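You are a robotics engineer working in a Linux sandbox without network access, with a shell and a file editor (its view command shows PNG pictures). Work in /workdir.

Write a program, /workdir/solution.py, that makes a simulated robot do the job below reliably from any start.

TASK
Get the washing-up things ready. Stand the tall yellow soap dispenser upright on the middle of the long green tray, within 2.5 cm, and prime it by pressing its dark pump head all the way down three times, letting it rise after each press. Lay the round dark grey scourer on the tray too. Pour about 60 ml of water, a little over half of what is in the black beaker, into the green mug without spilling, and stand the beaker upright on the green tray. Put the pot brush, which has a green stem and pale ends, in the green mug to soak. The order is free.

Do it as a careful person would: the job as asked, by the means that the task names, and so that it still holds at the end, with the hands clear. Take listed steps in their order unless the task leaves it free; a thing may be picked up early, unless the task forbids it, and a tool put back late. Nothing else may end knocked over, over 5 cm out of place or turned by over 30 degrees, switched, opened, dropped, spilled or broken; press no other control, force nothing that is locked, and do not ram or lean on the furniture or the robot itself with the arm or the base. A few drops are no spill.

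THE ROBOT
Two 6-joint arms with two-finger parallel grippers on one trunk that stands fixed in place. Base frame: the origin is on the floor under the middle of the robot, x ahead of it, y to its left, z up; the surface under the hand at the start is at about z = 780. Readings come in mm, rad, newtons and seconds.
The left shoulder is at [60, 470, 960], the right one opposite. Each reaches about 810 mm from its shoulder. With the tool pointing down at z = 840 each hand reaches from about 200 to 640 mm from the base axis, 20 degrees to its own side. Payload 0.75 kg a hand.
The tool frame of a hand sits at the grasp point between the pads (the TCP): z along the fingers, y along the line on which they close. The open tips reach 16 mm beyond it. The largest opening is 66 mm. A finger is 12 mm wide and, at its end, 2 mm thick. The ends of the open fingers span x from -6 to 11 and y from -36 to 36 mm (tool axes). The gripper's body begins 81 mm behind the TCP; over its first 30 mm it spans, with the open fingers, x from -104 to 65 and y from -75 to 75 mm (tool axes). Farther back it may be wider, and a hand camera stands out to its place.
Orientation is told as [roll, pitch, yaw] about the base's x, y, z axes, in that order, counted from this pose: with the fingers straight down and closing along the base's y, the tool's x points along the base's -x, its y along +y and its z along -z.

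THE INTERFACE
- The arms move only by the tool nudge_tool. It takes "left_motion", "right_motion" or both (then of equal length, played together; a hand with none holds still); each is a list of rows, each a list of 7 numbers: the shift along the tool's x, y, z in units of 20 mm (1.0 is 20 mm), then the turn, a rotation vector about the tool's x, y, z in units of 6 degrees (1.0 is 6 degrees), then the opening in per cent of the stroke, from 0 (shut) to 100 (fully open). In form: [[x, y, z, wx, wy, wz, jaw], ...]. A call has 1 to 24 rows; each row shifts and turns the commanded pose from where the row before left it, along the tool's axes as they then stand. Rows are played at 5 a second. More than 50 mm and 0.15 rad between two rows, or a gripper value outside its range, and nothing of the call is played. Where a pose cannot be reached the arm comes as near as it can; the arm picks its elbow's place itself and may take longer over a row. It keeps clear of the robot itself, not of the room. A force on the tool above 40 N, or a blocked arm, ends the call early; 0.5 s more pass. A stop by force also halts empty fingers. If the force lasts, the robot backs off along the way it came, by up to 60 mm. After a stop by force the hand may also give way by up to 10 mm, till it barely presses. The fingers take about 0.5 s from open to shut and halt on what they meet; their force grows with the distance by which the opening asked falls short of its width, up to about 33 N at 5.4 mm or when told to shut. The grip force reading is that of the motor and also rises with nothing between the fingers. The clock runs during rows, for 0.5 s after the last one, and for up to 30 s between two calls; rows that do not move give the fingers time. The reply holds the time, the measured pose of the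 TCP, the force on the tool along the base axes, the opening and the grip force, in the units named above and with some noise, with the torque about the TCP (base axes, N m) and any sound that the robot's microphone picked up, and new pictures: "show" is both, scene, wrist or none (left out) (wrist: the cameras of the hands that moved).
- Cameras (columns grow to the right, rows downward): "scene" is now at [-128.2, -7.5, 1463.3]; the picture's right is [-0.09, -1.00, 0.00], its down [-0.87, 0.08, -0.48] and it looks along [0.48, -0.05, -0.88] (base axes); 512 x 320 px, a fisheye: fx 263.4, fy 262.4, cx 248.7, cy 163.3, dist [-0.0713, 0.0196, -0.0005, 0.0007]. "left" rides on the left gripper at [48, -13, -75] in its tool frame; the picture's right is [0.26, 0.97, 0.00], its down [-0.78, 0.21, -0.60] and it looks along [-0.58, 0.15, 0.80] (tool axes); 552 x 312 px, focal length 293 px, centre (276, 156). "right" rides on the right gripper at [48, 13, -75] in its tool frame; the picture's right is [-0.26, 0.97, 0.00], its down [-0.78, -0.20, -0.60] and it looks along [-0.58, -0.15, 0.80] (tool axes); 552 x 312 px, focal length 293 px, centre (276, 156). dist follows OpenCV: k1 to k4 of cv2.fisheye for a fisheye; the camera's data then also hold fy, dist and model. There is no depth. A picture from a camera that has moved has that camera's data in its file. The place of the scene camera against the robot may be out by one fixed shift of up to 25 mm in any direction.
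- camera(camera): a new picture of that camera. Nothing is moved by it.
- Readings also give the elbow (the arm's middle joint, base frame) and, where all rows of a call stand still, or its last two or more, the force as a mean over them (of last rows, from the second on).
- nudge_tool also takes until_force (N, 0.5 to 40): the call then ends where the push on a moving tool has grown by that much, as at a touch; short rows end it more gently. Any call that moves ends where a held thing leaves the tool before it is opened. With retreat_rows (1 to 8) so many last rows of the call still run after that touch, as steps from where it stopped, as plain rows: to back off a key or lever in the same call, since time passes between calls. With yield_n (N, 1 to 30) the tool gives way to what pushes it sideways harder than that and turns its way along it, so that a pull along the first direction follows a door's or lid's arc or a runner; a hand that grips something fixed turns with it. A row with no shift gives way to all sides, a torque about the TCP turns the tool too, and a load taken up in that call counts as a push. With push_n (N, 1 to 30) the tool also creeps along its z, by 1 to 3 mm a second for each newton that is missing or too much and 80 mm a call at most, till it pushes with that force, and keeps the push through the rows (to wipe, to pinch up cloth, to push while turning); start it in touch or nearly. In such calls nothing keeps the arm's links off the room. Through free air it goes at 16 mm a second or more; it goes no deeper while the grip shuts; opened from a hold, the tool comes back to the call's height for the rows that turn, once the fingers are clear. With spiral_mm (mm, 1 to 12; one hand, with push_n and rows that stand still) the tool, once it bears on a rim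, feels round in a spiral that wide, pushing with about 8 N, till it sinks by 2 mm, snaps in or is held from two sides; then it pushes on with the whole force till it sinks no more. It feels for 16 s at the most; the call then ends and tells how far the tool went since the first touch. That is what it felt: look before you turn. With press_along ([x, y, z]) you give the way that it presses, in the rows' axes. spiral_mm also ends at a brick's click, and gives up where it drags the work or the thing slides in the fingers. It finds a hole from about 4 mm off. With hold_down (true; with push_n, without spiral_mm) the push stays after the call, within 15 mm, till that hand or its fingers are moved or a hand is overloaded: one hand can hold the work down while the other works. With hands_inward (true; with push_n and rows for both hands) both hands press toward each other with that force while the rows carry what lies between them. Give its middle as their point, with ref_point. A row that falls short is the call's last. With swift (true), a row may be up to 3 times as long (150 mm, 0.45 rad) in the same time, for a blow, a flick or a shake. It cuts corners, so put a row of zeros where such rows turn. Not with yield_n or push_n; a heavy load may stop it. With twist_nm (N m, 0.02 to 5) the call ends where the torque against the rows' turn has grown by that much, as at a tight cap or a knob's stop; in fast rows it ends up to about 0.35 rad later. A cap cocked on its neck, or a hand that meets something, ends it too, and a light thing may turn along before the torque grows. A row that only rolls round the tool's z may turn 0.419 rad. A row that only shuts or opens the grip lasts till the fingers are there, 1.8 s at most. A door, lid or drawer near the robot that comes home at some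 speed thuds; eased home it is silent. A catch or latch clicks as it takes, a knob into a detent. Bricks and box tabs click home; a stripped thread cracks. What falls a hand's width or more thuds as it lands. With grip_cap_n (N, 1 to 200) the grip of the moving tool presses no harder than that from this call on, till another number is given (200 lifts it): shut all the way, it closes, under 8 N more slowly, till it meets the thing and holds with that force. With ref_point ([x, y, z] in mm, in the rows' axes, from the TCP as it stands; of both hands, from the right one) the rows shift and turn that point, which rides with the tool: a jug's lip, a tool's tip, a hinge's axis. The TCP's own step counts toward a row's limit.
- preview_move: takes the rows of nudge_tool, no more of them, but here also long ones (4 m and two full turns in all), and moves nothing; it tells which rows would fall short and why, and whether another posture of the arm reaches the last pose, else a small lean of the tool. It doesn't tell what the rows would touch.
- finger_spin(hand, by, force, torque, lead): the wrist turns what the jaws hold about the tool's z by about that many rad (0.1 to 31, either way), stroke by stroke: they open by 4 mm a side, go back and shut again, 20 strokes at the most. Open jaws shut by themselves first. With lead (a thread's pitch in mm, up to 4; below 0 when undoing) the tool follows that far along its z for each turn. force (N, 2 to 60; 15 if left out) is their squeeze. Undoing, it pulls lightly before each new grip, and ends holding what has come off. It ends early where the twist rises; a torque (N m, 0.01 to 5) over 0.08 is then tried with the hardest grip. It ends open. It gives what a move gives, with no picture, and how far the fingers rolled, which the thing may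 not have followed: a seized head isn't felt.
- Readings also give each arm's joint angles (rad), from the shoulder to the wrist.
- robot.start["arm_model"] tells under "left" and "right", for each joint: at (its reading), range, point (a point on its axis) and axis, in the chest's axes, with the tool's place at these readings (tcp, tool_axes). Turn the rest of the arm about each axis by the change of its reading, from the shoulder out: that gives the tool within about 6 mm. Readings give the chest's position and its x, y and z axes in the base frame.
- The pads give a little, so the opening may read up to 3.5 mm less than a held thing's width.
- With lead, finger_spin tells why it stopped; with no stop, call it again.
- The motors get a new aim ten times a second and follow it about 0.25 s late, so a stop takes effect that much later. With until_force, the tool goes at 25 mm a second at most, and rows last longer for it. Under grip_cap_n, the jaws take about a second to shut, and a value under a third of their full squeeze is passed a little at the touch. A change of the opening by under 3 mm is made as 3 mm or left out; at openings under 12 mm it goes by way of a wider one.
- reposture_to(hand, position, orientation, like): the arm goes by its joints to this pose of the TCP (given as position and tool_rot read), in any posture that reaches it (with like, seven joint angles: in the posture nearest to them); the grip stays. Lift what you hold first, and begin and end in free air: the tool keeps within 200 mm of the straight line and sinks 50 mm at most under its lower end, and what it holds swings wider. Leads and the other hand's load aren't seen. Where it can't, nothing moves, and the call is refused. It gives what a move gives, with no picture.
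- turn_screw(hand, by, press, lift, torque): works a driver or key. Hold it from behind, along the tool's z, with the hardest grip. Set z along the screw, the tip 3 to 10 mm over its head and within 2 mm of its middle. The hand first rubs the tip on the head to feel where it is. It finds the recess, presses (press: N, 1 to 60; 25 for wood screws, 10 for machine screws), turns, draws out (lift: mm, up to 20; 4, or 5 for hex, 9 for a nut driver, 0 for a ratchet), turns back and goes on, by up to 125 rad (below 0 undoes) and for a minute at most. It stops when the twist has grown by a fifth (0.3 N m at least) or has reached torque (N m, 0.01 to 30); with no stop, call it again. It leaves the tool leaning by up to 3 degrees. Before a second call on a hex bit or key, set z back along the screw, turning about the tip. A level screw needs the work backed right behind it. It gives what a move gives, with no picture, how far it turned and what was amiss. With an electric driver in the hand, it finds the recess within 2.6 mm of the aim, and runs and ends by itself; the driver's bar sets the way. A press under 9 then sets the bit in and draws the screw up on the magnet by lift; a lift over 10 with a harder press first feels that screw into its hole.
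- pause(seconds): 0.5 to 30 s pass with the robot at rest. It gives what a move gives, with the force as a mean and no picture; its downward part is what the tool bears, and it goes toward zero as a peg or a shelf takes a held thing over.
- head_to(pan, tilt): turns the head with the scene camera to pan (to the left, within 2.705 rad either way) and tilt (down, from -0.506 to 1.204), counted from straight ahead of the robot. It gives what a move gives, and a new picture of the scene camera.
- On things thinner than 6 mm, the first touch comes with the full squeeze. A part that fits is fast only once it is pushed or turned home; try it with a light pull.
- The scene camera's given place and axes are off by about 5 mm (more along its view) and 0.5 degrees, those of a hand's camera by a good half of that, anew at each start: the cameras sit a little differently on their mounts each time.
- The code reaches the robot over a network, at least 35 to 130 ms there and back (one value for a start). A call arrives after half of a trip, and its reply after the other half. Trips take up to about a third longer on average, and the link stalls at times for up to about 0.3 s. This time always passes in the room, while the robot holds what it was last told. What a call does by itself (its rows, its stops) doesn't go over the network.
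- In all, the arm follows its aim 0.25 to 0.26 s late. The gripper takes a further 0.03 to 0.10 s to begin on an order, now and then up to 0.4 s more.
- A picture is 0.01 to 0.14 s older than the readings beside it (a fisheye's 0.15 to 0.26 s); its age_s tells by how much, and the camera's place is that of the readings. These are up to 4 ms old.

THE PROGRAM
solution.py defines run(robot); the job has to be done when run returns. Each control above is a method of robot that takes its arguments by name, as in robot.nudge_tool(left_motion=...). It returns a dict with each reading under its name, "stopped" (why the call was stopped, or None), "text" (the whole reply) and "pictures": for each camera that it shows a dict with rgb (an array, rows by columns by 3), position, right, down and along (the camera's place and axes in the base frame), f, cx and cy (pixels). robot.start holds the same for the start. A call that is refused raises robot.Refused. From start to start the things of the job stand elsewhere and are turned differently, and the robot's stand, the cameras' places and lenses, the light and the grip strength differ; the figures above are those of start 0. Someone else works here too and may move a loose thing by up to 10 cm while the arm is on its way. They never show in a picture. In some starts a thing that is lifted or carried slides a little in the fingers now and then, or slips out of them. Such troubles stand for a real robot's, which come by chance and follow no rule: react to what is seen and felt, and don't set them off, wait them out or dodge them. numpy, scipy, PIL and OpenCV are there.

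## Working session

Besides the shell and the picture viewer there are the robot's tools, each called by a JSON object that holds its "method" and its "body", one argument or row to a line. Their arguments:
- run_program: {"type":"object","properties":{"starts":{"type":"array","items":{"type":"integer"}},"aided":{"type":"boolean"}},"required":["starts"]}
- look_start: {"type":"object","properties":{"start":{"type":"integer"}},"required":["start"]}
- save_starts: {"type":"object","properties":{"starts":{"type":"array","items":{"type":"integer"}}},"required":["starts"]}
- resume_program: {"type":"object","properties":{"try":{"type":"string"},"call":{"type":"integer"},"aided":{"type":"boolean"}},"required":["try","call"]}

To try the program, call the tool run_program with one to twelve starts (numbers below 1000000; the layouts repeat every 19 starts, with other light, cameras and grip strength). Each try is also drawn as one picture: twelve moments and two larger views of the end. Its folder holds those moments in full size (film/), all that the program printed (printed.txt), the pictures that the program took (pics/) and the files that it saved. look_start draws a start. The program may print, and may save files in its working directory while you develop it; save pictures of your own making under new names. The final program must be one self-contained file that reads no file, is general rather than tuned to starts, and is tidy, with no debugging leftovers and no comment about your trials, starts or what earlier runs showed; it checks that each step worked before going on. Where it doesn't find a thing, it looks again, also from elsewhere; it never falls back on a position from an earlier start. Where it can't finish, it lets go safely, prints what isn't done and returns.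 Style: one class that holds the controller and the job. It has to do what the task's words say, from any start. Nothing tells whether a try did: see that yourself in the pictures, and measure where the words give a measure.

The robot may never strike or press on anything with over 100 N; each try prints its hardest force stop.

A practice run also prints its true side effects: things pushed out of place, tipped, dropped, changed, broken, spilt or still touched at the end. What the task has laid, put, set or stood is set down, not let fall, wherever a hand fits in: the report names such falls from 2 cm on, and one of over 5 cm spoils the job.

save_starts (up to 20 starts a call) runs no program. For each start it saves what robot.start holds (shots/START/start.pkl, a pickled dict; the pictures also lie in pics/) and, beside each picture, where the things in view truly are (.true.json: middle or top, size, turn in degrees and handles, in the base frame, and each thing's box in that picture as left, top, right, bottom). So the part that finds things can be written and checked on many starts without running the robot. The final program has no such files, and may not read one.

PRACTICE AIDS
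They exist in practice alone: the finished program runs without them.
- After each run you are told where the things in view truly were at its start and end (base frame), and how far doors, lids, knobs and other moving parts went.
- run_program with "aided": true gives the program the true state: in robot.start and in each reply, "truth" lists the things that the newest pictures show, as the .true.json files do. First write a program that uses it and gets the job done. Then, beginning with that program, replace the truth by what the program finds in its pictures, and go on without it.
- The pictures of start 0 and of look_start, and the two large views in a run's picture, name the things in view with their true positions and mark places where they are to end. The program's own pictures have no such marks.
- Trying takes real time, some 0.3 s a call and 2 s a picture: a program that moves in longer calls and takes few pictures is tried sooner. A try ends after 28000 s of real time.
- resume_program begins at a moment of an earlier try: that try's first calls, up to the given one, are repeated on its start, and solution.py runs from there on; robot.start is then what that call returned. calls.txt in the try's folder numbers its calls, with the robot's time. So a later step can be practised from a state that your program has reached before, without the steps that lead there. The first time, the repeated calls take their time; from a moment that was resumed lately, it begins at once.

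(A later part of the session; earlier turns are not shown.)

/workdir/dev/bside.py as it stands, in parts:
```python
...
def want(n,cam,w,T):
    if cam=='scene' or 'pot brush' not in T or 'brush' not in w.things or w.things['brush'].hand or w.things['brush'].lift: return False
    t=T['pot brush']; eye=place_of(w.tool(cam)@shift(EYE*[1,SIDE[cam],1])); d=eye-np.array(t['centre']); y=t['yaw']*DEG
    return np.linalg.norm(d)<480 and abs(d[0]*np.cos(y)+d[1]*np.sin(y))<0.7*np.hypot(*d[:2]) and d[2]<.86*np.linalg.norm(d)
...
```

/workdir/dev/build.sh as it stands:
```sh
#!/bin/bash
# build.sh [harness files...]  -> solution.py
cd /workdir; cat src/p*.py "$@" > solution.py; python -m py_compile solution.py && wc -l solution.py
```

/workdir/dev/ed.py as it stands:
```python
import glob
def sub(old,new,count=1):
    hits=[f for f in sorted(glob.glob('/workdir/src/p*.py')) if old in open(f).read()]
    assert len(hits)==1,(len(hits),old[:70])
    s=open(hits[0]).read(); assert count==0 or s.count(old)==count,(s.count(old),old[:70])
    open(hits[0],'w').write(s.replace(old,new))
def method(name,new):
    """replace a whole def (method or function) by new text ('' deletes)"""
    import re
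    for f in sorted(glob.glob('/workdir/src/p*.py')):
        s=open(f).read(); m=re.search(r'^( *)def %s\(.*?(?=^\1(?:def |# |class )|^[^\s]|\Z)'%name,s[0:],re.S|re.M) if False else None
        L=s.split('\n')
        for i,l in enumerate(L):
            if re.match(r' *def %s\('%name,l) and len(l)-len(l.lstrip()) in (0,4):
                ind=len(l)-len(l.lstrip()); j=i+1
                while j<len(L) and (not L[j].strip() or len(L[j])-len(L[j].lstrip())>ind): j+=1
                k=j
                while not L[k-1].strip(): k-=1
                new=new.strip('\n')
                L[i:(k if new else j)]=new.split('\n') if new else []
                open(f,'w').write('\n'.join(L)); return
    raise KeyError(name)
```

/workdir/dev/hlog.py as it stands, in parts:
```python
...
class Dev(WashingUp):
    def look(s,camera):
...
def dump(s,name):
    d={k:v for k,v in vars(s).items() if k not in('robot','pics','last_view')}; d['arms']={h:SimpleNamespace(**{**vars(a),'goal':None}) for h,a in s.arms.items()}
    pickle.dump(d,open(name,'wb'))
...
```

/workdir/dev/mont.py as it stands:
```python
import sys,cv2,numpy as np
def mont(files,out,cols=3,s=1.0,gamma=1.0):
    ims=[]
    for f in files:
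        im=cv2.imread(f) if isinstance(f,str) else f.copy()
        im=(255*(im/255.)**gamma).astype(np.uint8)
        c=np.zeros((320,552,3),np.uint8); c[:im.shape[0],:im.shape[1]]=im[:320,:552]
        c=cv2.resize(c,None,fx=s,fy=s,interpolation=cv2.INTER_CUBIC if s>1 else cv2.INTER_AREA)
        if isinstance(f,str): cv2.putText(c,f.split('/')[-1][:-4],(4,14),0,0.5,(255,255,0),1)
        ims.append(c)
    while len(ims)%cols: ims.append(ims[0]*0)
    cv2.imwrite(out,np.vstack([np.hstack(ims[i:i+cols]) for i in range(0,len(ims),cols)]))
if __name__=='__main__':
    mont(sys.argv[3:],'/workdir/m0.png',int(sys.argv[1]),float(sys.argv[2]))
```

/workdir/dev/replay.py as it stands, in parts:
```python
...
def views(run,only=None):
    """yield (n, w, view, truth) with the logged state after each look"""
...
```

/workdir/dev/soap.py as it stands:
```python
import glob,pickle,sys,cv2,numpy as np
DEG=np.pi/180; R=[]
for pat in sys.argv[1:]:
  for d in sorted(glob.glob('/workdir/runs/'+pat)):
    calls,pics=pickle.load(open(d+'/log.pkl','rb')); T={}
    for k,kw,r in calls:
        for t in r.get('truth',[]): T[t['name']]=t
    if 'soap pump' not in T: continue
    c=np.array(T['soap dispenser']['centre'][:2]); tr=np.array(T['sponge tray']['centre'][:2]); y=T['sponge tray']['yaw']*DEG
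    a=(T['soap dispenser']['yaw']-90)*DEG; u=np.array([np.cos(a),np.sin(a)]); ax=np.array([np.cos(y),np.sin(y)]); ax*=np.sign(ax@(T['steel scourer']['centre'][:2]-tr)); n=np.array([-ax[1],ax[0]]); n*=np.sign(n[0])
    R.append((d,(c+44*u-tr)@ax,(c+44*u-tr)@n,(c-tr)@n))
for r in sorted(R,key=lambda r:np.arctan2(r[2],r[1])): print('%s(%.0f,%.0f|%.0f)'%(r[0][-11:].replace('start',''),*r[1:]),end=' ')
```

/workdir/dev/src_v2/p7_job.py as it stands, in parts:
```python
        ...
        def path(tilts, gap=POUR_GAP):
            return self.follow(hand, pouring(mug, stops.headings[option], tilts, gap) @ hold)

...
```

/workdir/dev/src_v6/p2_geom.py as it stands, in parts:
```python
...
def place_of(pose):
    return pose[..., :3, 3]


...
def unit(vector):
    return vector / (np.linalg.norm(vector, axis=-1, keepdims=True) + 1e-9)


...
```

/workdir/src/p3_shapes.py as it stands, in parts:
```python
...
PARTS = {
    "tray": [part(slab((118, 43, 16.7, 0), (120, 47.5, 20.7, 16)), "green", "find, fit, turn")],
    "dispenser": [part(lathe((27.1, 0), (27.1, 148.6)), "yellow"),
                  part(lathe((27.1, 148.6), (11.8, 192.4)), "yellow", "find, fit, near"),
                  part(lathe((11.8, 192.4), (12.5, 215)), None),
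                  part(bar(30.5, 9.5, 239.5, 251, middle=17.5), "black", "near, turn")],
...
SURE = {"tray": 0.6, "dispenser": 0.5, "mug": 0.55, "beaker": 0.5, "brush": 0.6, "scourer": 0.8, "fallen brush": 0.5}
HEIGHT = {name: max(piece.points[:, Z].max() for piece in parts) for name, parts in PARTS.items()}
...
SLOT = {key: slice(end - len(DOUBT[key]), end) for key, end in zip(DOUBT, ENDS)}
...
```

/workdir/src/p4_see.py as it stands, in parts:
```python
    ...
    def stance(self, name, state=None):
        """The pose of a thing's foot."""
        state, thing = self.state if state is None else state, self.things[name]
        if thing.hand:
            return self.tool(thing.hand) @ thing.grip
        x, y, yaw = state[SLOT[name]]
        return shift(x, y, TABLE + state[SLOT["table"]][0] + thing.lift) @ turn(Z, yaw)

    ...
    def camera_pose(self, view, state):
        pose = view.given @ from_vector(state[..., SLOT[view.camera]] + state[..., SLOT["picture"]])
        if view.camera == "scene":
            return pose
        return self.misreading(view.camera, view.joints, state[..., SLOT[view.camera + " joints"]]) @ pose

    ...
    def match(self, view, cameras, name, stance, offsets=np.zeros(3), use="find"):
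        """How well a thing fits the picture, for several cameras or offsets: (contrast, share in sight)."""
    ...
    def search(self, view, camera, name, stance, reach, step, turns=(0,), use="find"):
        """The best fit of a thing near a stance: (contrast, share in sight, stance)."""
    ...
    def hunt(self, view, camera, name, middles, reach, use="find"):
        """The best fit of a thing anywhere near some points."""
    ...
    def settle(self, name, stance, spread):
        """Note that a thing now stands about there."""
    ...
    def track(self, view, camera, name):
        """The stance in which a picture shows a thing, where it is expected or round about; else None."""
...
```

{"method": "run_program", "body": {
  "starts": [78,80,86,87,94,84,91,88],
  "aided": true
}}

```text
start 78: the program ran to its end; ended at 335 s after 223 calls; force stops 0; side effects: none; picture: runs/068_start78/film.png
truly, at the start (base frame, mm): soap dispenser middle [421.0, 154.0, 887.0], turned 80.0 degrees; sponge tray middle [550.0, -9.0, 788.0], turned 86.0 degrees; soap pump middle [438.0, 151.0, 1024.0], slid to -0.0 (shut 0.0, open 14.0); steel scourer middle [463.0, -291.0, 793.0], turned 89.0 degrees; beaker middle [410.0, 256.0, 823.0], turned -70.0 degrees; tea mug middle [319.0, 13.0, 828.0], turned -152.0 degrees; pot brush middle [394.0, -124.0, 839.0], turned 177.0 degrees
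truly, at the end (base frame, mm): soap dispenser middle [551.0, -12.0, 891.0], turned 29.0 degrees; sponge tray middle [551.0, -9.0, 788.0], turned 86.0 degrees; soap pump middle [559.0, -27.0, 1028.0], slid to -0.0 (shut 0.0, open 14.0); steel scourer middle [545.0, -78.0, 797.0], turned 92.0 degrees; beaker middle [554.0, 64.0, 827.0], turned -29.0 degrees; tea mug middle [319.0, 13.0, 828.0], turned -152.0 degrees; pot brush middle [335.0, 21.0, 843.0], turned -143.0 degrees; water jug middle [350.0, 460.0, 845.0], turned -90.0 degrees
truly, parts that move: soap pump slides from 0 (shut) to 14 (open) mm: -0 at the start, -0 to 14 on the way, -0 at the end; table stove knob turns from 0 (shut) to 150 (open) degrees: 0 at the start, 0 to 0 on the way, 0 at the end; cartridge lock lever slides from 0 (shut) to 28 (open) mm: 27.7 at the start, 27.7 to 27.7 on the way, 27.7 at the end; cartridge cover turns from 0 (shut) to 115 (open) degrees: -0 at the start, -0 to -0 on the way, -0 at the end; rice cooker cook key slides from 0 (shut) to 2 (open) mm: -0 at the start, -0 to -0 on the way, -0 at the end; sesame mill crank turns from 0 (shut) to 360 (open) degrees: -0 at the start, -0 to -0 on the way, -0 at the end; rice cooker lid turns from 0 (shut) to 100 (open) degrees: -0 at the start, -0 to -0 on the way, -0 at the end
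Trying again: the brush has slid in the fingers.
All is done.
scoR disL beaL beaker 111.3ml mug 61.7ml bruR slid:bru@148:14 slid:bru@149:25 slid:bru@152:10 regrip:bru@158:39 slid:bru@159:23 calls 223 t 335 cpu 26

start 80: the program ran to its end; ended at 408 s after 276 calls; force stops 0; side effects: none; picture: runs/068_start80/film.png
truly, at the start (base frame, mm): soap dispenser middle [534.0, 330.0, 887.0], turned -63.0 degrees; sponge tray middle [635.0, 58.0, 788.0], turned 76.0 degrees; soap pump middle [518.0, 322.0, 1024.0], slid to -0.0 (shut 0.0, open 14.0); steel scourer middle [533.0, -248.0, 793.0], turned -135.0 degrees; beaker middle [376.0, 106.0, 823.0], turned -91.0 degrees; tea mug middle [449.0, -15.0, 828.0], turned -159.0 degrees; pot brush middle [459.0, -135.0, 839.0], turned 164.0 degrees; floor fan vanes middle [12.0, -736.0, 990.0], turned to 0.0 degrees (shut 0.0, open 180.0)
truly, at the end (base frame, mm): soap dispenser middle [632.0, 53.0, 891.0], turned -61.0 degrees; sponge tray middle [635.0, 58.0, 788.0], turned 76.0 degrees; soap pump middle [616.0, 45.0, 1028.0], slid to -0.0 (shut 0.0, open 14.0); steel scourer middle [618.0, -12.0, 797.0], turned -133.0 degrees; beaker middle [653.0, 132.0, 827.0], turned -48.0 degrees; tea mug middle [449.0, -15.0, 828.0], turned -159.0 degrees; pot brush middle [466.0, -8.0, 843.0], turned -167.0 degrees; water jug middle [400.0, 510.0, 845.0], turned -90.0 degrees; floor fan vanes middle [12.0, -736.0, 990.0], turned to 0.0 degrees (shut 0.0, open 180.0)
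truly, parts that move: soap pump slides from 0 (shut) to 14 (open) mm: -0 at the start, -0 to 14 on the way, -0 at the end; floor fan vanes turns from 0 (shut) to 180 (open) degrees: 0 at the start, 0 to 0 on the way, 0 at the end; cartridge lock lever slides from 0 (shut) to 28 (open) mm: 27.7 at the start, 27.7 to 27.7 on the way, 27.7 at the end; table stove knob turns from 0 (shut) to 150 (open) degrees: 0 at the start, 0 to 0 on the way, 0 at the end; rice cooker cook key slides from 0 (shut) to 2 (open) mm: -0 at the start, -0 to -0 on the way, -0 at the end; rice cooker lid turns from 0 (shut) to 100 (open) degrees: -0 at the start, -0 to -0 on the way, -0 at the end; cartridge cover turns from 0 (shut) to 115 (open) degrees: -0 at the start, -0 to -0 on the way, -0 at the end; sesame mill crank turns from 0 (shut) to 360 (open) degrees: -0 at the start, -0 to -0 on the way, -0 at the end
Trying again: the right hand cannot get to its goal.
All is done.
disL beaL beaker 111.1ml mug 60.7ml bruR slid:bru@115:30 regrip:bru@117:31 slid:bru@118:31 regrip:bru@125:38 slid:bru@126:17 bruR scoR calls 276 t 408 cpu 34

start 86: the program ran to its end; ended at 328 s after 220 calls; force stops 0; side effects: none; picture: runs/068_start86/film.png
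truly, at the start (base frame, mm): soap dispenser middle [497.0, 68.0, 887.0], turned -95.0 degrees; sponge tray middle [605.0, -39.0, 788.0], turned 99.0 degrees; soap pump middle [480.0, 70.0, 1024.0], slid to -0.0 (shut 0.0, open 14.0); steel scourer middle [478.0, -216.0, 793.0], turned 74.0 degrees; beaker middle [324.0, 103.0, 823.0], turned -50.0 degrees; tea mug middle [408.0, -58.0, 828.0], turned -11.0 degrees; pot brush middle [291.0, -201.0, 839.0], turned 134.0 degrees; water jug middle [350.0, 409.0, 845.0], turned -90.0 degrees; rice measure middle [540.0, 470.0, 815.0], turned -90.0 degrees
truly, at the end (base frame, mm): soap dispenser middle [604.0, -41.0, 891.0], turned -144.0 degrees; sponge tray middle [606.0, -38.0, 788.0], turned 99.0 degrees; soap pump middle [594.0, -27.0, 1028.0], slid to -0.0 (shut 0.0, open 14.0); steel scourer middle [612.0, -110.0, 797.0], turned 65.0 degrees; beaker middle [594.0, 36.0, 827.0], turned -11.0 degrees; tea mug middle [409.0, -58.0, 828.0], turned -11.0 degrees; pot brush middle [391.0, -56.0, 843.0], turned 51.0 degrees; water jug middle [350.0, 409.0, 845.0], turned -90.0 degrees; rice measure middle [540.0, 470.0, 815.0], turned -90.0 degrees
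truly, parts that move: soap pump slides from 0 (shut) to 14 (open) mm: -0 at the start, -0 to 14 on the way, -0 at the end; table stove knob turns from 0 (shut) to 150 (open) degrees: 0 at the start, 0 to 0 on the way, 0 at the end; cartridge lock lever slides from 0 (shut) to 28 (open) mm: 27.7 at the start, 27.7 to 27.7 on the way, 27.7 at the end; cartridge cover turns from 0 (shut) to 115 (open) degrees: -0 at the start, -0 to -0 on the way, -0 at the end; rice cooker cook key slides from 0 (shut) to 2 (open) mm: -0 at the start, -0 to -0 on the way, -0 at the end; rice cooker lid turns from 0 (shut) to 100 (open) degrees: -0 at the start, -0 to -0 on the way, -0 at the end; sesame mill crank turns from 0 (shut) to 360 (open) degrees: -0 at the start, -0 to -0 on the way, -0 at the end
All is done.
scoR disL beaL beaker 111.3ml mug 58.9ml bruR calls 220 t 328 cpu 27

start 87: the program ran to its end; ended at 369 s after 237 calls; force stops 0; side effects: none; picture: runs/068_start87/film.png
truly, at the start (base frame, mm): soap dispenser middle [573.0, 164.0, 887.0], turned -92.0 degrees; sponge tray middle [623.0, -52.0, 788.0], turned 83.0 degrees; soap pump middle [556.0, 164.0, 1024.0], slid to -0.0 (shut 0.0, open 14.0); steel scourer middle [467.0, -350.0, 793.0], turned 74.0 degrees; beaker middle [392.0, 73.0, 823.0], turned -120.0 degrees; tea mug middle [363.0, -190.0, 828.0], turned -124.0 degrees; pot brush middle [372.0, -386.0, 839.0], turned 174.0 degrees; water jug middle [400.0, 409.0, 845.0], turned -90.0 degrees
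truly, at the end (base frame, mm): soap dispenser middle [620.0, -56.0, 891.0], turned -152.0 degrees; sponge tray middle [622.0, -52.0, 788.0], turned 83.0 degrees; soap pump middle [611.0, -40.0, 1028.0], slid to -0.0 (shut 0.0, open 14.0); steel scourer middle [609.0, -121.0, 797.0], turned 77.0 degrees; beaker middle [636.0, 27.0, 827.0], turned -113.0 degrees; tea mug middle [363.0, -190.0, 828.0], turned -124.0 degrees; pot brush middle [374.0, -176.0, 843.0], turned -137.0 degrees; water jug middle [400.0, 409.0, 845.0], turned -90.0 degrees
truly, parts that move: soap pump slides from 0 (shut) to 14 (open) mm: -0 at the start, -0 to 14 on the way, -0 at the end; table stove knob turns from 0 (shut) to 150 (open) degrees: 0 at the start, 0 to 0 on the way, 0 at the end; cartridge lock lever slides from 0 (shut) to 28 (open) mm: 27.7 at the start, 27.7 to 27.7 on the way, 27.7 at the end; cartridge cover turns from 0 (shut) to 115 (open) degrees: -0 at the start, -0 to -0 on the way, -0 at the end; rice cooker cook key slides from 0 (shut) to 2 (open) mm: -0 at the start, -0 to -0 on the way, -0 at the end; rice cooker lid turns from 0 (shut) to 100 (open) degrees: -0 at the start, -0 to -0 on the way, -0 at the end; sesame mill crank turns from 0 (shut) to 360 (open) degrees: -0 at the start, -0 to -0 on the way, -0 at the end
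All is done.
beaR beaker 112.3ml slid:bea@41:11 mug 60.3ml bruR scoR disL calls 237 t 369 cpu 27

start 94: the program ran to its end; ended at 316 s after 222 calls; force stops 0; side effects: none; picture: runs/068_start94/film.png
truly, at the start (base frame, mm): soap dispenser middle [428.0, 267.0, 887.0], turned -37.0 degrees; sponge tray middle [597.0, 23.0, 788.0], turned 107.0 degrees; soap pump middle [417.0, 253.0, 1024.0], slid to -0.0 (shut 0.0, open 14.0); steel scourer middle [479.0, -219.0, 793.0], turned 1.0 degrees; beaker middle [316.0, 43.0, 823.0], turned -27.0 degrees; tea mug middle [432.0, -30.0, 828.0], turned -91.0 degrees; pot brush middle [552.0, -208.0, 839.0], turned 66.0 degrees
truly, at the end (base frame, mm): soap dispenser middle [594.0, 22.0, 891.0], turned -25.0 degrees; sponge tray middle [597.0, 23.0, 788.0], turned 107.0 degrees; soap pump middle [586.0, 6.0, 1028.0], slid to -0.0 (shut 0.0, open 14.0); steel scourer middle [620.0, -45.0, 797.0], turned -17.0 degrees; beaker middle [573.0, 95.0, 827.0], turned -4.0 degrees; tea mug middle [432.0, -30.0, 828.0], turned -91.0 degrees; pot brush middle [429.0, -14.0, 843.0], turned 63.0 degrees; water jug middle [400.0, 460.0, 845.0], turned -90.0 degrees
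truly, parts that move: soap pump slides from 0 (shut) to 14 (open) mm: -0 at the start, -0 to 14 on the way, -0 at the end; cartridge lock lever slides from 0 (shut) to 28 (open) mm: 27.7 at the start, 27.7 to 27.7 on the way, 27.7 at the end; rice cooker cook key slides from 0 (shut) to 2 (open) mm: -0 at the start, -0 to -0 on the way, -0 at the end; table stove knob turns from 0 (shut) to 150 (open) degrees: 0 at the start, 0 to 0 on the way, 0 at the end; cartridge cover turns from 0 (shut) to 115 (open) degrees: -0 at the start, -0 to -0 on the way, -0 at the end; rice cooker lid turns from 0 (shut) to 100 (open) degrees: -0 at the start, -0 to -0 on the way, -0 at the end
All is done.
beaL beaker 114.0ml mug 55.6ml bruR scoR disL calls 222 t 316 cpu 27

start 84: the program ran to its end; ended at 335 s after 225 calls; force stops 0; side effects: none; picture: runs/068_start84/film.png
truly, at the start (base frame, mm): soap dispenser middle [418.0, 378.0, 887.0], turned -47.0 degrees; sponge tray middle [628.0, 132.0, 788.0], turned -86.0 degrees; soap pump middle [405.0, 366.0, 1024.0], slid to -0.0 (shut 0.0, open 14.0); steel scourer middle [487.0, -113.0, 793.0], turned -65.0 degrees; beaker middle [385.0, 280.0, 823.0], turned 114.0 degrees; tea mug middle [381.0, 84.0, 828.0], turned -94.0 degrees; pot brush middle [426.0, -223.0, 839.0], turned -56.0 degrees; floor fan vanes middle [12.0, -686.0, 990.0], turned to 0.0 degrees (shut 0.0, open 180.0); small pot middle [400.0, -700.0, 818.0], turned -90.0 degrees
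truly, at the end (base frame, mm): soap dispenser middle [630.0, 123.0, 891.0], turned -41.0 degrees; sponge tray middle [631.0, 130.0, 788.0], turned -86.0 degrees; soap pump middle [619.0, 109.0, 1028.0], slid to -0.0 (shut 0.0, open 14.0); steel scourer middle [634.0, 57.0, 797.0], turned -47.0 degrees; beaker middle [620.0, 201.0, 827.0], turned 140.0 degrees; tea mug middle [381.0, 84.0, 828.0], turned -95.0 degrees; pot brush middle [381.0, 101.0, 843.0], turned 37.0 degrees; water jug middle [400.0, 560.0, 845.0], turned -90.0 degrees; floor fan vanes middle [12.0, -686.0, 990.0], turned to 0.0 degrees (shut 0.0, open 180.0); small pot middle [400.0, -700.0, 818.0], turned -90.0 degrees
truly, parts that move: soap pump slides from 0 (shut) to 14 (open) mm: -0 at the start, -0 to 14 on the way, -0 at the end; floor fan vanes turns from 0 (shut) to 180 (open) degrees: 0 at the start, 0 to 0 on the way, 0 at the end; cartridge lock lever slides from 0 (shut) to 28 (open) mm: 27.7 at the start, 27.7 to 27.7 on the way, 27.7 at the end; table stove knob turns from 0 (shut) to 150 (open) degrees: 0 at the start, 0 to 0 on the way, 0 at the end; cartridge cover turns from 0 (shut) to 115 (open) degrees: -0 at the start, -0 to -0 on the way, -0 at the end; rice cooker cook key slides from 0 (shut) to 2 (open) mm: -0 at the start, -0 to -0 on the way, -0 at the end; rice cooker lid turns from 0 (shut) to 100 (open) degrees: -0 at the start, -0 to -0 on the way, -0 at the end; sesame mill crank turns from 0 (shut) to 360 (open) degrees: -0 at the start, -0 to -0 on the way, -0 at the end
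All is done.
scoL disL beaL beaker 112.2ml mug 59.5ml bruR calls 225 t 335 cpu 26

start 91: the program ran to its end; ended at 320 s after 217 calls; force stops 0; side effects: none; picture: runs/068_start91/film.png
truly, at the start (base frame, mm): soap dispenser middle [528.0, 331.0, 887.0], turned -101.0 degrees; sponge tray middle [608.0, 22.0, 788.0], turned -75.0 degrees; soap pump middle [511.0, 334.0, 1024.0], slid to -0.0 (shut 0.0, open 14.0); steel scourer middle [528.0, -202.0, 793.0], turned 24.0 degrees; beaker middle [400.0, 95.0, 823.0], turned -150.0 degrees; tea mug middle [422.0, -26.0, 828.0], turned -95.0 degrees; pot brush middle [363.0, -130.0, 839.0], turned -74.0 degrees; floor fan vanes middle [12.0, -736.0, 990.0], turned to 0.0 degrees (shut 0.0, open 180.0)
truly, at the end (base frame, mm): soap dispenser middle [608.0, 18.0, 891.0], turned -136.0 degrees; sponge tray middle [609.0, 23.0, 788.0], turned -75.0 degrees; soap pump middle [596.0, 31.0, 1028.0], slid to -0.0 (shut 0.0, open 14.0); steel scourer middle [625.0, -45.0, 797.0], turned 7.0 degrees; beaker middle [584.0, 98.0, 827.0], turned -124.0 degrees; tea mug middle [422.0, -26.0, 828.0], turned -95.0 degrees; pot brush middle [422.0, -13.0, 843.0], turned -63.0 degrees; water jug middle [400.0, 510.0, 845.0], turned -90.0 degrees; floor fan vanes middle [12.0, -736.0, 990.0], turned to 0.0 degrees (shut 0.0, open 180.0)
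truly, parts that move: soap pump slides from 0 (shut) to 14 (open) mm: -0 at the start, -0 to 14 on the way, -0 at the end; floor fan vanes turns from 0 (shut) to 180 (open) degrees: 0 at the start, 0 to 0 on the way, 0 at the end; table stove knob turns from 0 (shut) to 150 (open) degrees: 0 at the start, 0 to 0 on the way, 0 at the end; cartridge lock lever slides from 0 (shut) to 28 (open) mm: 27.7 at the start, 27.7 to 27.7 on the way, 27.7 at the end; cartridge cover turns from 0 (shut) to 115 (open) degrees: -0 at the start, -0 to -0 on the way, -0 at the end; sesame mill crank turns from 0 (shut) to 360 (open) degrees: -0 at the start, -0 to -0 on the way, -0 at the end; rice cooker cook key slides from 0 (shut) to 2 (open) mm: -0 at the start, -0 to -0 on the way, -0 at the end; rice cooker lid turns from 0 (shut) to 100 (open) degrees: -0 at the start, -0 to -0 on the way, -0 at the end
All is done.
scoR disL beaL beaker 110.9ml slid:bea@115:9 mug 57.3ml bruL calls 217 t 320 cpu 25

start 88: the program ran to its end; ended at 413 s after 256 calls; force stops 0; side effects: none; picture: runs/068_start88/film.png
truly, at the start (base frame, mm): soap dispenser middle [434.0, 283.0, 887.0], turned 130.0 degrees; sponge tray middle [639.0, 58.0, 788.0], turned -82.0 degrees; soap pump middle [447.0, 294.0, 1024.0], slid to -0.0 (shut 0.0, open 14.0); steel scourer middle [508.0, -302.0, 793.0], turned -176.0 degrees; beaker middle [448.0, 190.0, 823.0], turned -97.0 degrees; tea mug middle [399.0, -39.0, 828.0], turned -136.0 degrees; pot brush middle [325.0, -240.0, 839.0], turned -60.0 degrees
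truly, at the end (base frame, mm): soap dispenser middle [644.0, 59.0, 891.0], turned 178.0 degrees; sponge tray middle [637.0, 57.0, 788.0], turned -82.0 degrees; soap pump middle [644.0, 76.0, 1028.0], slid to -0.0 (shut 0.0, open 14.0); steel scourer middle [641.0, -12.0, 797.0], turned 153.0 degrees; beaker middle [632.0, 131.0, 827.0], turned -103.0 degrees; tea mug middle [399.0, -38.0, 828.0], turned -137.0 degrees; pot brush middle [408.0, -24.0, 843.0], turned -105.0 degrees; water jug middle [400.0, 460.0, 845.0], turned -90.0 degrees
truly, parts that move: soap pump slides from 0 (shut) to 14 (open) mm: -0 at the start, -0 to 14 on the way, -0 at the end; table stove knob turns from 0 (shut) to 150 (open) degrees: 0 at the start, 0 to 0 on the way, 0 at the end; cartridge lock lever slides from 0 (shut) to 28 (open) mm: 27.7 at the start, 27.7 to 27.7 on the way, 27.7 at the end; cartridge cover turns from 0 (shut) to 115 (open) degrees: -0 at the start, -0 to -0 on the way, -0 at the end; rice cooker lid turns from 0 (shut) to 100 (open) degrees: -0 at the start, -0 to -0 on the way, -0 at the end; rice cooker cook key slides from 0 (shut) to 2 (open) mm: -0 at the start, -0 to -0 on the way, -0 at the end
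Trying again: the dispenser is not between the fingers.
Trying again: the dispenser is no longer where it was.
All is done.
scoR disL disL beaL beaker 112.4ml mug 58.4ml disL regrip:dis@152:9 bruR calls 256 t 413 cpu 31
```

```bash
cd /workdir; python dev/soap.py '068*'; echo; grep -n "dispenser" runs/068_start88/log.txt | grep -E "PICK|SETBACK in pick" ; awk '$1>=62 && $1<=92' runs/068_start88/log.txt | grep -v "SETBACK in bring" | cut -c1-170 | head -48; grep -B8 "SETBACK in pick" runs/066_start50/log.txt | cut -c1-170
```

```text
068_86(-37,-22|-2) 068_91(-34,-24|-2) 068_87(-32,-27|-1) 068_94(33,-33|-3) 068_80(36,-34|-2) 068_84(38,-33|-1) 068_78(40,24|0) 068_88(-44,15|7) 
49: 54 PICK_UP dispenser left cost 0.1 dip 9
59: 62 SETBACK in pick_up the dispenser is not between the fingers
75: 71 PICK_UP dispenser left cost 0.5 dip 3
79: 75 SETBACK in pick_up the dispenser is no longer where it was
136:132 PICK_UP dispenser left cost 0.4 dip 21
 62   TRUE dispenser loose [ 1.  6. -2.] tilt 0.0 w None z -18.5
 62  jaw l 0 0.0
 62 SETBACK in pick_up the dispenser is not between the fingers
 62 LET_GO left
 63   TRUE dispenser loose [-4. -3.  1.] tilt 2.0 w None z -17.5
 63  jaw l 66.0 65.7
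 64   TRUE dispenser loose [ 4.  3. -1.] tilt 0.0 w None z -18.5
 64  glide l 6 at [458. 361. 994.] miss [-0.4 -0.2  0.5] q [ -12.   13.  123.   85.   80. -135.] w 66.1
 66  glide l 2 at [ 287.  469. 1180.] miss [-2.6 -1.3 -0.1] q [  1. -21.  88.  -4. 114.   1.] w 66.1
 66 TAKE_STOCK
 67 look scene tra 0.95/0.9 dis 0.66/1.0 mug 0.87/1.0 bea 0.69/1.0 bru 0.77/1.0 sco 0.90/1.0  | dis[43.4 25.3]
 67 BRING dispenser left cost 0.3 dip 3
 68  glide l 1 at [ 487.  118. 1034.] miss [ 0.5 -0.2  3.9] q [41. 36. 43. -5. 93.  5.] w 66.1
 69 look left tra 0.97/0.9 sco 0.98/1.0  | dis[43.2 25.4]
 69 EXAMINE left dispenser
 70  glide l 2 at [ 392.  290. 1061.] miss [-0.9 -1.2 -3.3] q [30.  2. 88. -5. 90. 22.] w 66.1
 71 look left dis 0.05/1.0 bea 0.58/0.4  | dis[43.  25.1]
 71 PICK_UP dispenser left cost 0.5 dip 3
 73  glide l 2 at [467. 365. 985.] miss [-1.4  1.1  0.1] q [ -13.   24.  111.   80.   93. -134.] w 66.1
 74 look scene tra 0.95/0.9 dis 0.88/1.0 mug 0.86/1.0 bea 0.69/1.0 bru 0.74/1.0 sco 0.87/1.0  |  MOVED ['dispenser [-41.2 -23.5   0. ]']
 75 look left   | 
 75 SETBACK in pick_up the dispenser is no longer where it was
 77  glide l 1 at [ 290.  469. 1178.] miss [ 0.1 -1.  -2.5] q [  1. -20.  88.  -4. 114.   1.] w 66.1
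 77 TAKE_STOCK
 78 look scene tra 0.93/0.9 dis 0.90/1.0 mug 0.87/1.0 bea 0.70/1.0 bru 0.77/1.0 sco 0.82/1.0  | tra[-4.  -0.3] sco[-4.3 -0.8]
 78 BRING beaker left cost 2.4 dip 26
 79  glide l 1 at [ 469.  183. 1033.] miss [-1.2  1.7  2.7] q [36. 21. 67. -5. 83.  5.] w 66.1
 80 look left tra 0.96/0.7 sco 0.94/0.5  | tra[-4.3 -0.7]
 80 EXAMINE left mug
 81  glide l 1 at [ 326.   37. 1029.] miss [-0.3 -1.1 -0.5] q [59. 30. 52. -4. 97.  4.] w 66.1
 82 look left tra 0.74/0.3 mug 0.84/1.0 bea 0.46/0.3  | 
 82 EXAMINE left beaker
 83  glide l 1 at [ 343.  227. 1030.] miss [ 0.7 -0.9  1.6] q [42.  1. 94. -4. 84.  5.] w 66.1
 84 look left tra 0.92/1.0 dis!0.72/0.6 bea 0.69/1.0 sco 0.94/1.0  | 
 84 water beaker 112.4
 84 PICK_UP beaker left cost 2.1 dip 26
 85  glide l 2 at [391. 160. 852.] miss [ 1.   0.4 -0.9] q [ 67.  36. 104. -76.  72. 138.] w 66.1
 86 look scene tra 0.95/0.9 dis!0.65/0.2 mug 0.86/1.0 bru 0.74/1.0 sco 0.83/1.0  | 
 87 look left tra!0.54/0.2 dis 0.60/0.5 bea 0.90/0.6  | 
 88  glide l 3 at [415. 168. 840.] miss [-1.3 -2.1  0.2] q [ 64.  38. 104. -79.  69. 138.] w 66.1
 89  glide l 1 at [417. 169. 840.] miss [ 1.1 -0.8  0.2] q [ 63.  38. 104. -80.  69. 138.] w 66.1
 90 look left tra!0.54/0.2 dis 0.54/0.4 bea 0.91/0.6  | 
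 91  glide l 3 at [444. 183. 825.] miss [-0.2  0.8  0.9] q [ 59.  40. 103. -83.  66. 139.] w 66.1
 92  jaw l 0 56.2
 50 look left tra 0.96/0.9 sco 0.97/1.0  | 
 50 EXAMINE left dispenser
 51  glide l 2 at [ 350.  302. 1066.] miss [ 0.1 -0.6  0. ] q [31. -4. 94. -4. 89.  5.] w 66.0
 52 look left tra 0.84/0.7 dis 0.00/0.9 bea 0.78/0.6 sco 0.97/0.5  | dis[37.6 27.9] MOVED ['dispenser [35.  25.4  0.2]']
 52 PICK_UP dispenser left cost 0.0 dip 3
 54  glide l 2 at [408. 307. 989.] miss [1.3 0.8 2.5] q [  50.    4.  145. -126.   70.  156.] w 66.0
 55 look scene tra 0.96/0.9 mug 0.87/1.0 bea 0.73/1.0 bru 0.78/1.0 sco 0.86/1.0  | dis[37.8 27.9]
 56 look left   | dis[4.1 3.2] MOVED ['dispenser [-33.7 -24.7  -0.4]']
 56 SETBACK in pick_up the dispenser is no longer where it was
```

```bash
cd /workdir && awk '$1>=50 && $1<=61' runs/068_start88/log.txt | grep look | cut -c1-170; python dev/mont.py 2 1.15 runs/066_start50/ov/052_left.jpg runs/068_start88/ov/{054_left,057_left,060_left,071_left,075_left}.jpg 2>&1 | tail -1; ls runs/068_start88/ov | sed -n 12,24p | tr '\n' ' '
```

```text
 50 look scene tra 0.95/0.9 dis 0.89/1.0 mug 0.88/1.0 bea 0.70/1.0 bru 0.77/1.0 sco 0.79/1.0  | dis[4.1 1.4] sco[-4.6 -3. ]
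 52 look left tra 0.96/1.0 sco 0.99/1.0  | 
 54 look left tra 0.86/0.7 dis 0.00/0.9 bea 0.73/0.6 sco 0.97/0.4  | dis[39.1 31.3] MOVED ['dispenser [36.  29.3  0. ]']
 57 look scene tra 0.98/0.9 dis 0.61/1.0 mug 0.87/1.0 bea 0.65/1.0 bru 0.78/1.0 sco 0.85/1.0  | dis[43.7 28.1]
 58 look left   | dis[42.9 27.7]
 60 look left   | dis[42.4 27.5]
TypeError: unsupported operand type(s) for /: 'NoneType' and 'float'
050_scene.jpg 052_left.jpg 054_left.jpg 057_scene.jpg 058_left.jpg 060_left.jpg 067_scene.jpg 069_left.jpg 071_left.jpg 074_scene.jpg 075_left.jpg 078_scene.jpg 080_left.jpg 
```

```bash
cd /workdir && python dev/mont.py 2 1.15 runs/066_start50/ov/052_left.jpg runs/068_start88/ov/{054_left,057_scene,058_left,060_left,071_left}.jpg
```

```text
(no output)
```

View /workdir/m0.png

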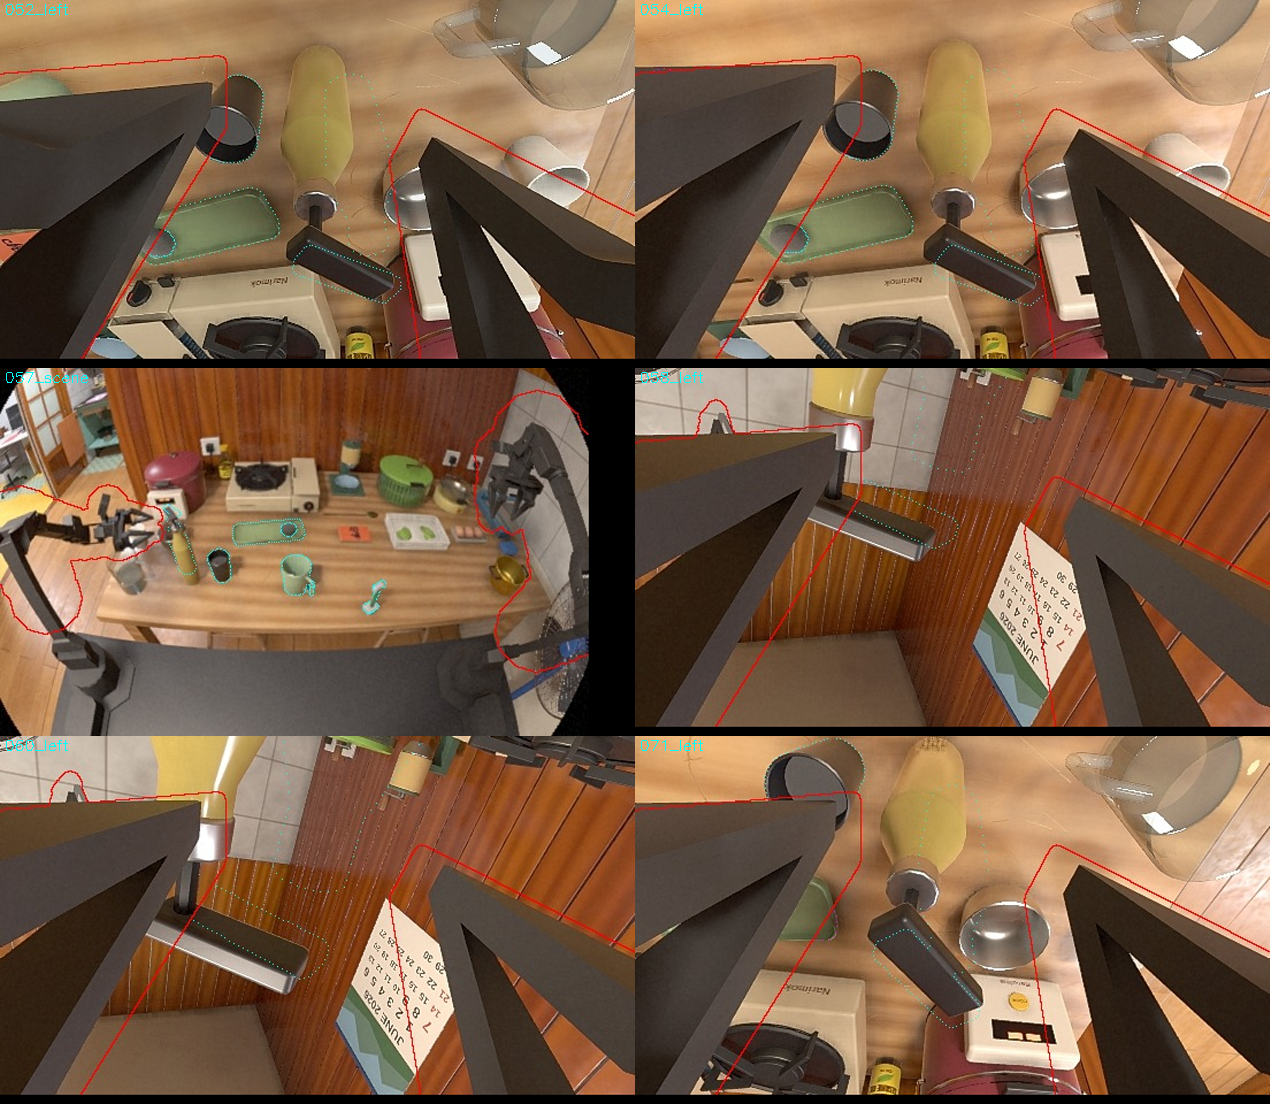

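```bash
cd /workdir && export OMP_NUM_THREADS=1 OPENBLAS_NUM_THREADS=1; cat dev/replay.py | head -30; cat > /tmp/d2.py <<'EOF'
import sys,re
sys.path.insert(0,'/workdir/dev'); from replay import *
from multiprocessing import Pool
def one(d):
    run=d.split('/')[-1]; want={}; name=None; out=[]
    for l in open(d+'/log.txt'):
        p=l.split()
        if len(p)<3: continue
        if p[1]=='EXAMINE' and p[3]=='dispenser': name='ex'
        elif p[1]=='PICK_UP': name='r' if p[2]=='dispenser' else None
        elif p[1] in('jaw','SETBACK'): name=None
        elif name and p[1]=='look' and p[2]!='scene' and 'MOVED' not in l and 'dis[' not in l: want[int(p[0])]=name; name={'r':'c'}.get(name)
    for n,w,v,T in views(run,list(want)):
        cam=w.camera_pose(v,w.state); st=w.stance('dispenser'); P=PARTS['dispenser']; keep=[p.use for p in P]; row=[]
        for k in (0,1,3):
            for j,p in enumerate(P): p.use='x' if j==k else ''
            row+=w.match(v,cam,'dispenser',st,use='x')
        for p,u in zip(P,keep): p.use=u
        row+=w.match(v,cam,'dispenser',st)+w.match(v,cam,'dispenser',st,use='near')
        out.append((want[n],run,n,np.linalg.norm(place_of(cam-st)-[0,0,251]),*row))
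    return out
R=sum(Pool(2).map(one,sorted(glob.glob('/workdir/runs/06[678]*')+glob.glob('/workdir/runs/05[45]*'))),[])
pickle.dump(R,open('/tmp/R.pkl','wb'))
np.set_printoptions(precision=2,suppress=True)
print('dist body share shoulder share head share find share near share')
for k in('ex','r','c'):
    A=np.array([r[3:] for r in R if r[0]==k],float); print(k,len(A)); print(np.percentile(A,[0,5,25,50,100],axis=0))
EOF
python /tmp/d2.py
```

```text
import pickle,sys,glob
exec(open('/workdir/solution.py').read().split('# ---- development')[0])
np.set_printoptions(precision=2,suppress=True,linewidth=200)
TN={'soap dispenser':'dispenser','sponge tray':'tray','tea mug':'mug','beaker':'beaker','pot brush':'brush','steel scourer':'scourer'}
class R:
    def camera(s,camera): return s.rep
def views(run,only=None):
    """yield (n, w, view, truth) with the logged state after each look"""
    calls,pics=pickle.load(open(f'/workdir/runs/{run}/log.pkl','rb'))
    rb=R(); rb.start=pics[0][3]; w=WashingUp(rb); seen=set()
    for n,cam,rep,rd,st,P,th in pics:
        rb.rep=rep; w.readings=rd; w.state=st.copy(); w.doubt=P.copy()
        for k,t in th.items(): vars(w.things[k]).update(t)
        if only and n not in only and cam in seen: continue
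        seen.add(cam); v=w.take(cam)
        if only and n not in only: continue
        yield n,w,v,{TN[t['name']]:t for t in rep.get('truth',[]) if t['name'] in TN}
def paint(v):
    col={'wood':(40,70,110),'yellow':(0,230,230),'green':(0,220,0),'black':(255,60,60),'grey':(200,0,200),'pale':(255,255,255),'stem':(0,100,255)}
    return np.uint8(np.clip(sum(v.colours[k][...,None]*np.array(c) for k,c in col.items()),0,255))
if __name__=='__main__':
    from mont import mont
    ims=[]
    for a in sys.argv[1:]:
        run,ns=a.split(':')
        for n,w,v,T in views(run,[int(x) for x in ns.split(',')]): ims+=[np.uint8(255*(v.rgb[...,::-1]/255)**.8),paint(v)]
    mont(ims,'/workdir/m0.png',4,.7)multiprocessing.pool.RemoteTraceback: 
"""
Traceback (most recent call last):
  File "/tmp/d2.py", line 13, in one
    for n,w,v,T in views(run,list(want)):
                   ~~~~~^^^^^^^^^^^^^^^^
  File "/workdir/dev/replay.py", line 13, in views
    for k,t in th.items(): vars(w.things[k]).update(t)
                                ~~~~~~~~^^^
KeyError: 'fallen brush'
"""

The above exception was the direct cause of the following exception:

Traceback (most recent call last):
  File "/tmp/d2.py", line 22, in <module>
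    R=sum(Pool(2).map(one,sorted(glob.glob('/workdir/runs/06[678]*')+glob.glob('/workdir/runs/05[45]*'))),[])
          ~~~~~~~~~~~^^^^^^^^^^^^^^^^^^^^^^^^^^^^^^^^^^^^^^^^^^^^^^^^^^^^^^^^^^^^^^^^^^^^^^^^^^^^^^^^^^^^
KeyError: 'fallen brush'
```

```bash
cd /workdir && export OMP_NUM_THREADS=1 OPENBLAS_NUM_THREADS=1; sed -i 's/        for k,t in th.items(): vars(w.things\[k\]).update(t)/        w.things={k:SimpleNamespace(**t) for k,t in th.items()}/' dev/replay.py; python /tmp/d2.py
```

```text
dist body share shoulder share head share find share near share
ex 96
[[164.85   0.5    0.82   0.47   1.     0.1    0.81   0.58   0.87   0.24   0.84]
 [170.71   0.62   0.85   0.54   1.     0.28   0.9    0.64   0.88   0.38   0.93]
 [175.59   0.7    1.     0.67   1.     0.46   1.     0.7    1.     0.53   1.  ]
 [216.57   0.75   1.     0.82   1.     0.56   1.     0.76   1.     0.62   1.  ]
 [269.68   0.88   1.     0.96   1.     0.82   1.     0.87   1.     0.81   1.  ]]
r 49
[[141.94   0.     0.     0.     0.     0.21   0.17  -0.06   0.02   0.     0.11]
 [155.46   0.     0.     0.55   0.27   0.48   0.77   0.19   0.1    0.51   0.63]
 [162.93   0.     0.     0.73   0.33   0.68   0.85   0.28   0.12   0.71   0.68]
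 [166.42   0.     0.     0.81   0.46   0.73   1.     0.33   0.14   0.77   0.72]
 [175.55   0.     0.     0.98   0.65   0.89   1.     0.5    0.2    0.9    0.82]]
c 48
[[119.98   0.     0.     0.45   0.33   0.33   0.72   0.31   0.18   0.33   0.62]
 [133.07   0.     0.     0.65   0.45   0.52   0.77   0.37   0.18   0.59   0.64]
 [140.26   0.     0.     0.79   0.46   0.69   0.85   0.46   0.2    0.73   0.72]
 [143.07   0.     0.     0.82   0.5    0.74   0.99   0.5    0.22   0.78   0.74]
 [151.09   0.     0.     0.98   0.62   0.88   1.     0.7    0.26   0.86   0.84]]
```

```bash
cd /workdir && export OMP_NUM_THREADS=1 OPENBLAS_NUM_THREADS=1; cat > /tmp/e.py <<'EOF'
exec(open('/workdir/dev/ed.py').read())
method('track','''    def track(self, view, camera, name):
        """The stance in which a picture shows a thing, where it is expected or round about; else None."""
        def more_than_a_head(stance):
            return use == "find" or self.match(view, camera, name, stance)[0] > 0.1

        expected = self.stance(name)
        near = np.linalg.norm(place_of(camera - expected) - [0, 0, HEIGHT[name]]) < 210
        use = "near" if near and name == "dispenser" and self.match(view, camera, name, expected)[1] < 0.5 else "find"
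        if self.match(view, camera, name, expected, use=use)[1] < 0.25:
            return None
        contrast, _, stance = self.search(view, camera, name, expected, 7.5, 1.5, use=use)
        if contrast < 0.75 and unit(place_of(camera) - place_of(expected))[Z] > 0.35:
            better, share, elsewhere = self.hunt(view, camera, name, [place_of(expected)[:2]], 120, use)
            margin = 0.1 if near and 12 < np.linalg.norm(place_of(elsewhere - expected)) < 40 else 0.2
            if better > max(contrast + margin, 0.9 * SURE[name]) and share > 0.4 and more_than_a_head(elsewhere):
                self.settle(name, elsewhere, 20)
                return elsewhere
        return stance if contrast > 0.6 * SURE[name] - 0.05 and more_than_a_head(stance) else None
''')
EOF
python /tmp/e.py; dev/build.sh dev/hlog.py
cat > dev/ctest.py <<'EOF'
"""close looks before a grasp: with the expected place displaced, the look must not confirm it.  ctest.py 'GLOB' [names]"""
import sys,re,copy
sys.path.insert(0,'/workdir/dev'); from replay import *
from multiprocessing import Pool
only=sys.argv[2:]
def one(d):
    rng=np.random.default_rng(0); res=[]
    run=d.split('/')[-1]; want={}; name=None
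    for l in open(d+'/log.txt'):
        p=l.split()
        if len(p)<3: continue
        if p[1]=='EXAMINE': name,tag=p[3],'ex'
        elif p[1]=='PICK_UP': name,tag=p[2],'grasp'
        elif p[1] in('jaw','SETBACK'): name=None
        elif name and name!='fallen' and p[1]=='look' and p[2]!='scene' and (not only or name in only) and name[:3]+'[' not in l:
            want[int(p[0])]=name,tag; name=name if tag=='grasp' else None
    for n,w,v,T in views(run,list(want)):
        name,tag=want[n]; st,P=w.state.copy(),w.doubt.copy(); th=copy.deepcopy(w.things); true=place_of(w.stance(name)); out=[]
        for dist in (0,12,25,50,90):
            a=rng.uniform(0,7); w.state=st.copy(); w.doubt=P.copy(); w.things=copy.deepcopy(th); w.state[SLOT[name]][:2]+=dist*np.array([np.cos(a),np.sin(a)]); exp=place_of(w.stance(name))
            s=name in w.look(v.camera).seen; e=np.linalg.norm(place_of(w.stance(name))-true)
            k='-' if not s else 'ok' if e<4 else 'far' if np.linalg.norm(place_of(w.stance(name))-exp)>15 else 'BAD'
            out.append(k+('' if k in('-','ok') else '%.0f'%e)); res.append(((name,tag,dist),k))
        w.state,w.doubt,w.things=st,P,th
        if out[0]!='ok' or any('BAD' in o for o in out[2:]): print(run,n,name,tag,*out,flush=True)
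    return res
res={}
for k,x in sum(Pool(2).map(one,sorted(glob.glob('/workdir/runs/'+sys.argv[1]))),[]): res.setdefault(k,[]).append(x)
for k in sorted(res): print(k,dict(collections.Counter(res[k])))
EOF
time python dev/ctest.py '06[678]*' dispenser 2>&1 | tail -30
```

```text
1775 solution.py
066_start48 178 dispenser ex ok BAD12 BAD25 ok ok
066_start44 183 dispenser ex ok BAD12 BAD25 ok ok
066_start46 51 dispenser ex ok BAD12 BAD25 ok ok
067_start59 178 dispenser ex ok BAD12 BAD25 ok ok
067_start63 184 dispenser ex ok BAD12 BAD25 ok ok
068_start78 180 dispenser ex ok BAD12 BAD25 ok ok
068_start84 54 dispenser ex ok BAD12 BAD25 ok ok
068_start88 75 dispenser grasp - - - - -
('dispenser', 'ex', 0) {'ok': 60}
('dispenser', 'ex', 12) {'ok': 18, 'BAD': 42}
('dispenser', 'ex', 25) {'ok': 53, 'BAD': 7}
('dispenser', 'ex', 50) {'ok': 60}
('dispenser', 'ex', 90) {'ok': 60}
('dispenser', 'grasp', 0) {'ok': 60, '-': 1}
('dispenser', 'grasp', 12) {'BAD': 46, 'ok': 13, '-': 2}
('dispenser', 'grasp', 25) {'ok': 56, 'far': 2, '-': 3}
('dispenser', 'grasp', 50) {'-': 16, 'ok': 44, 'far': 1}
('dispenser', 'grasp', 90) {'ok': 8, '-': 53}
real	2m0.423s
user	3m20.413s
sys	0m4.690s
```

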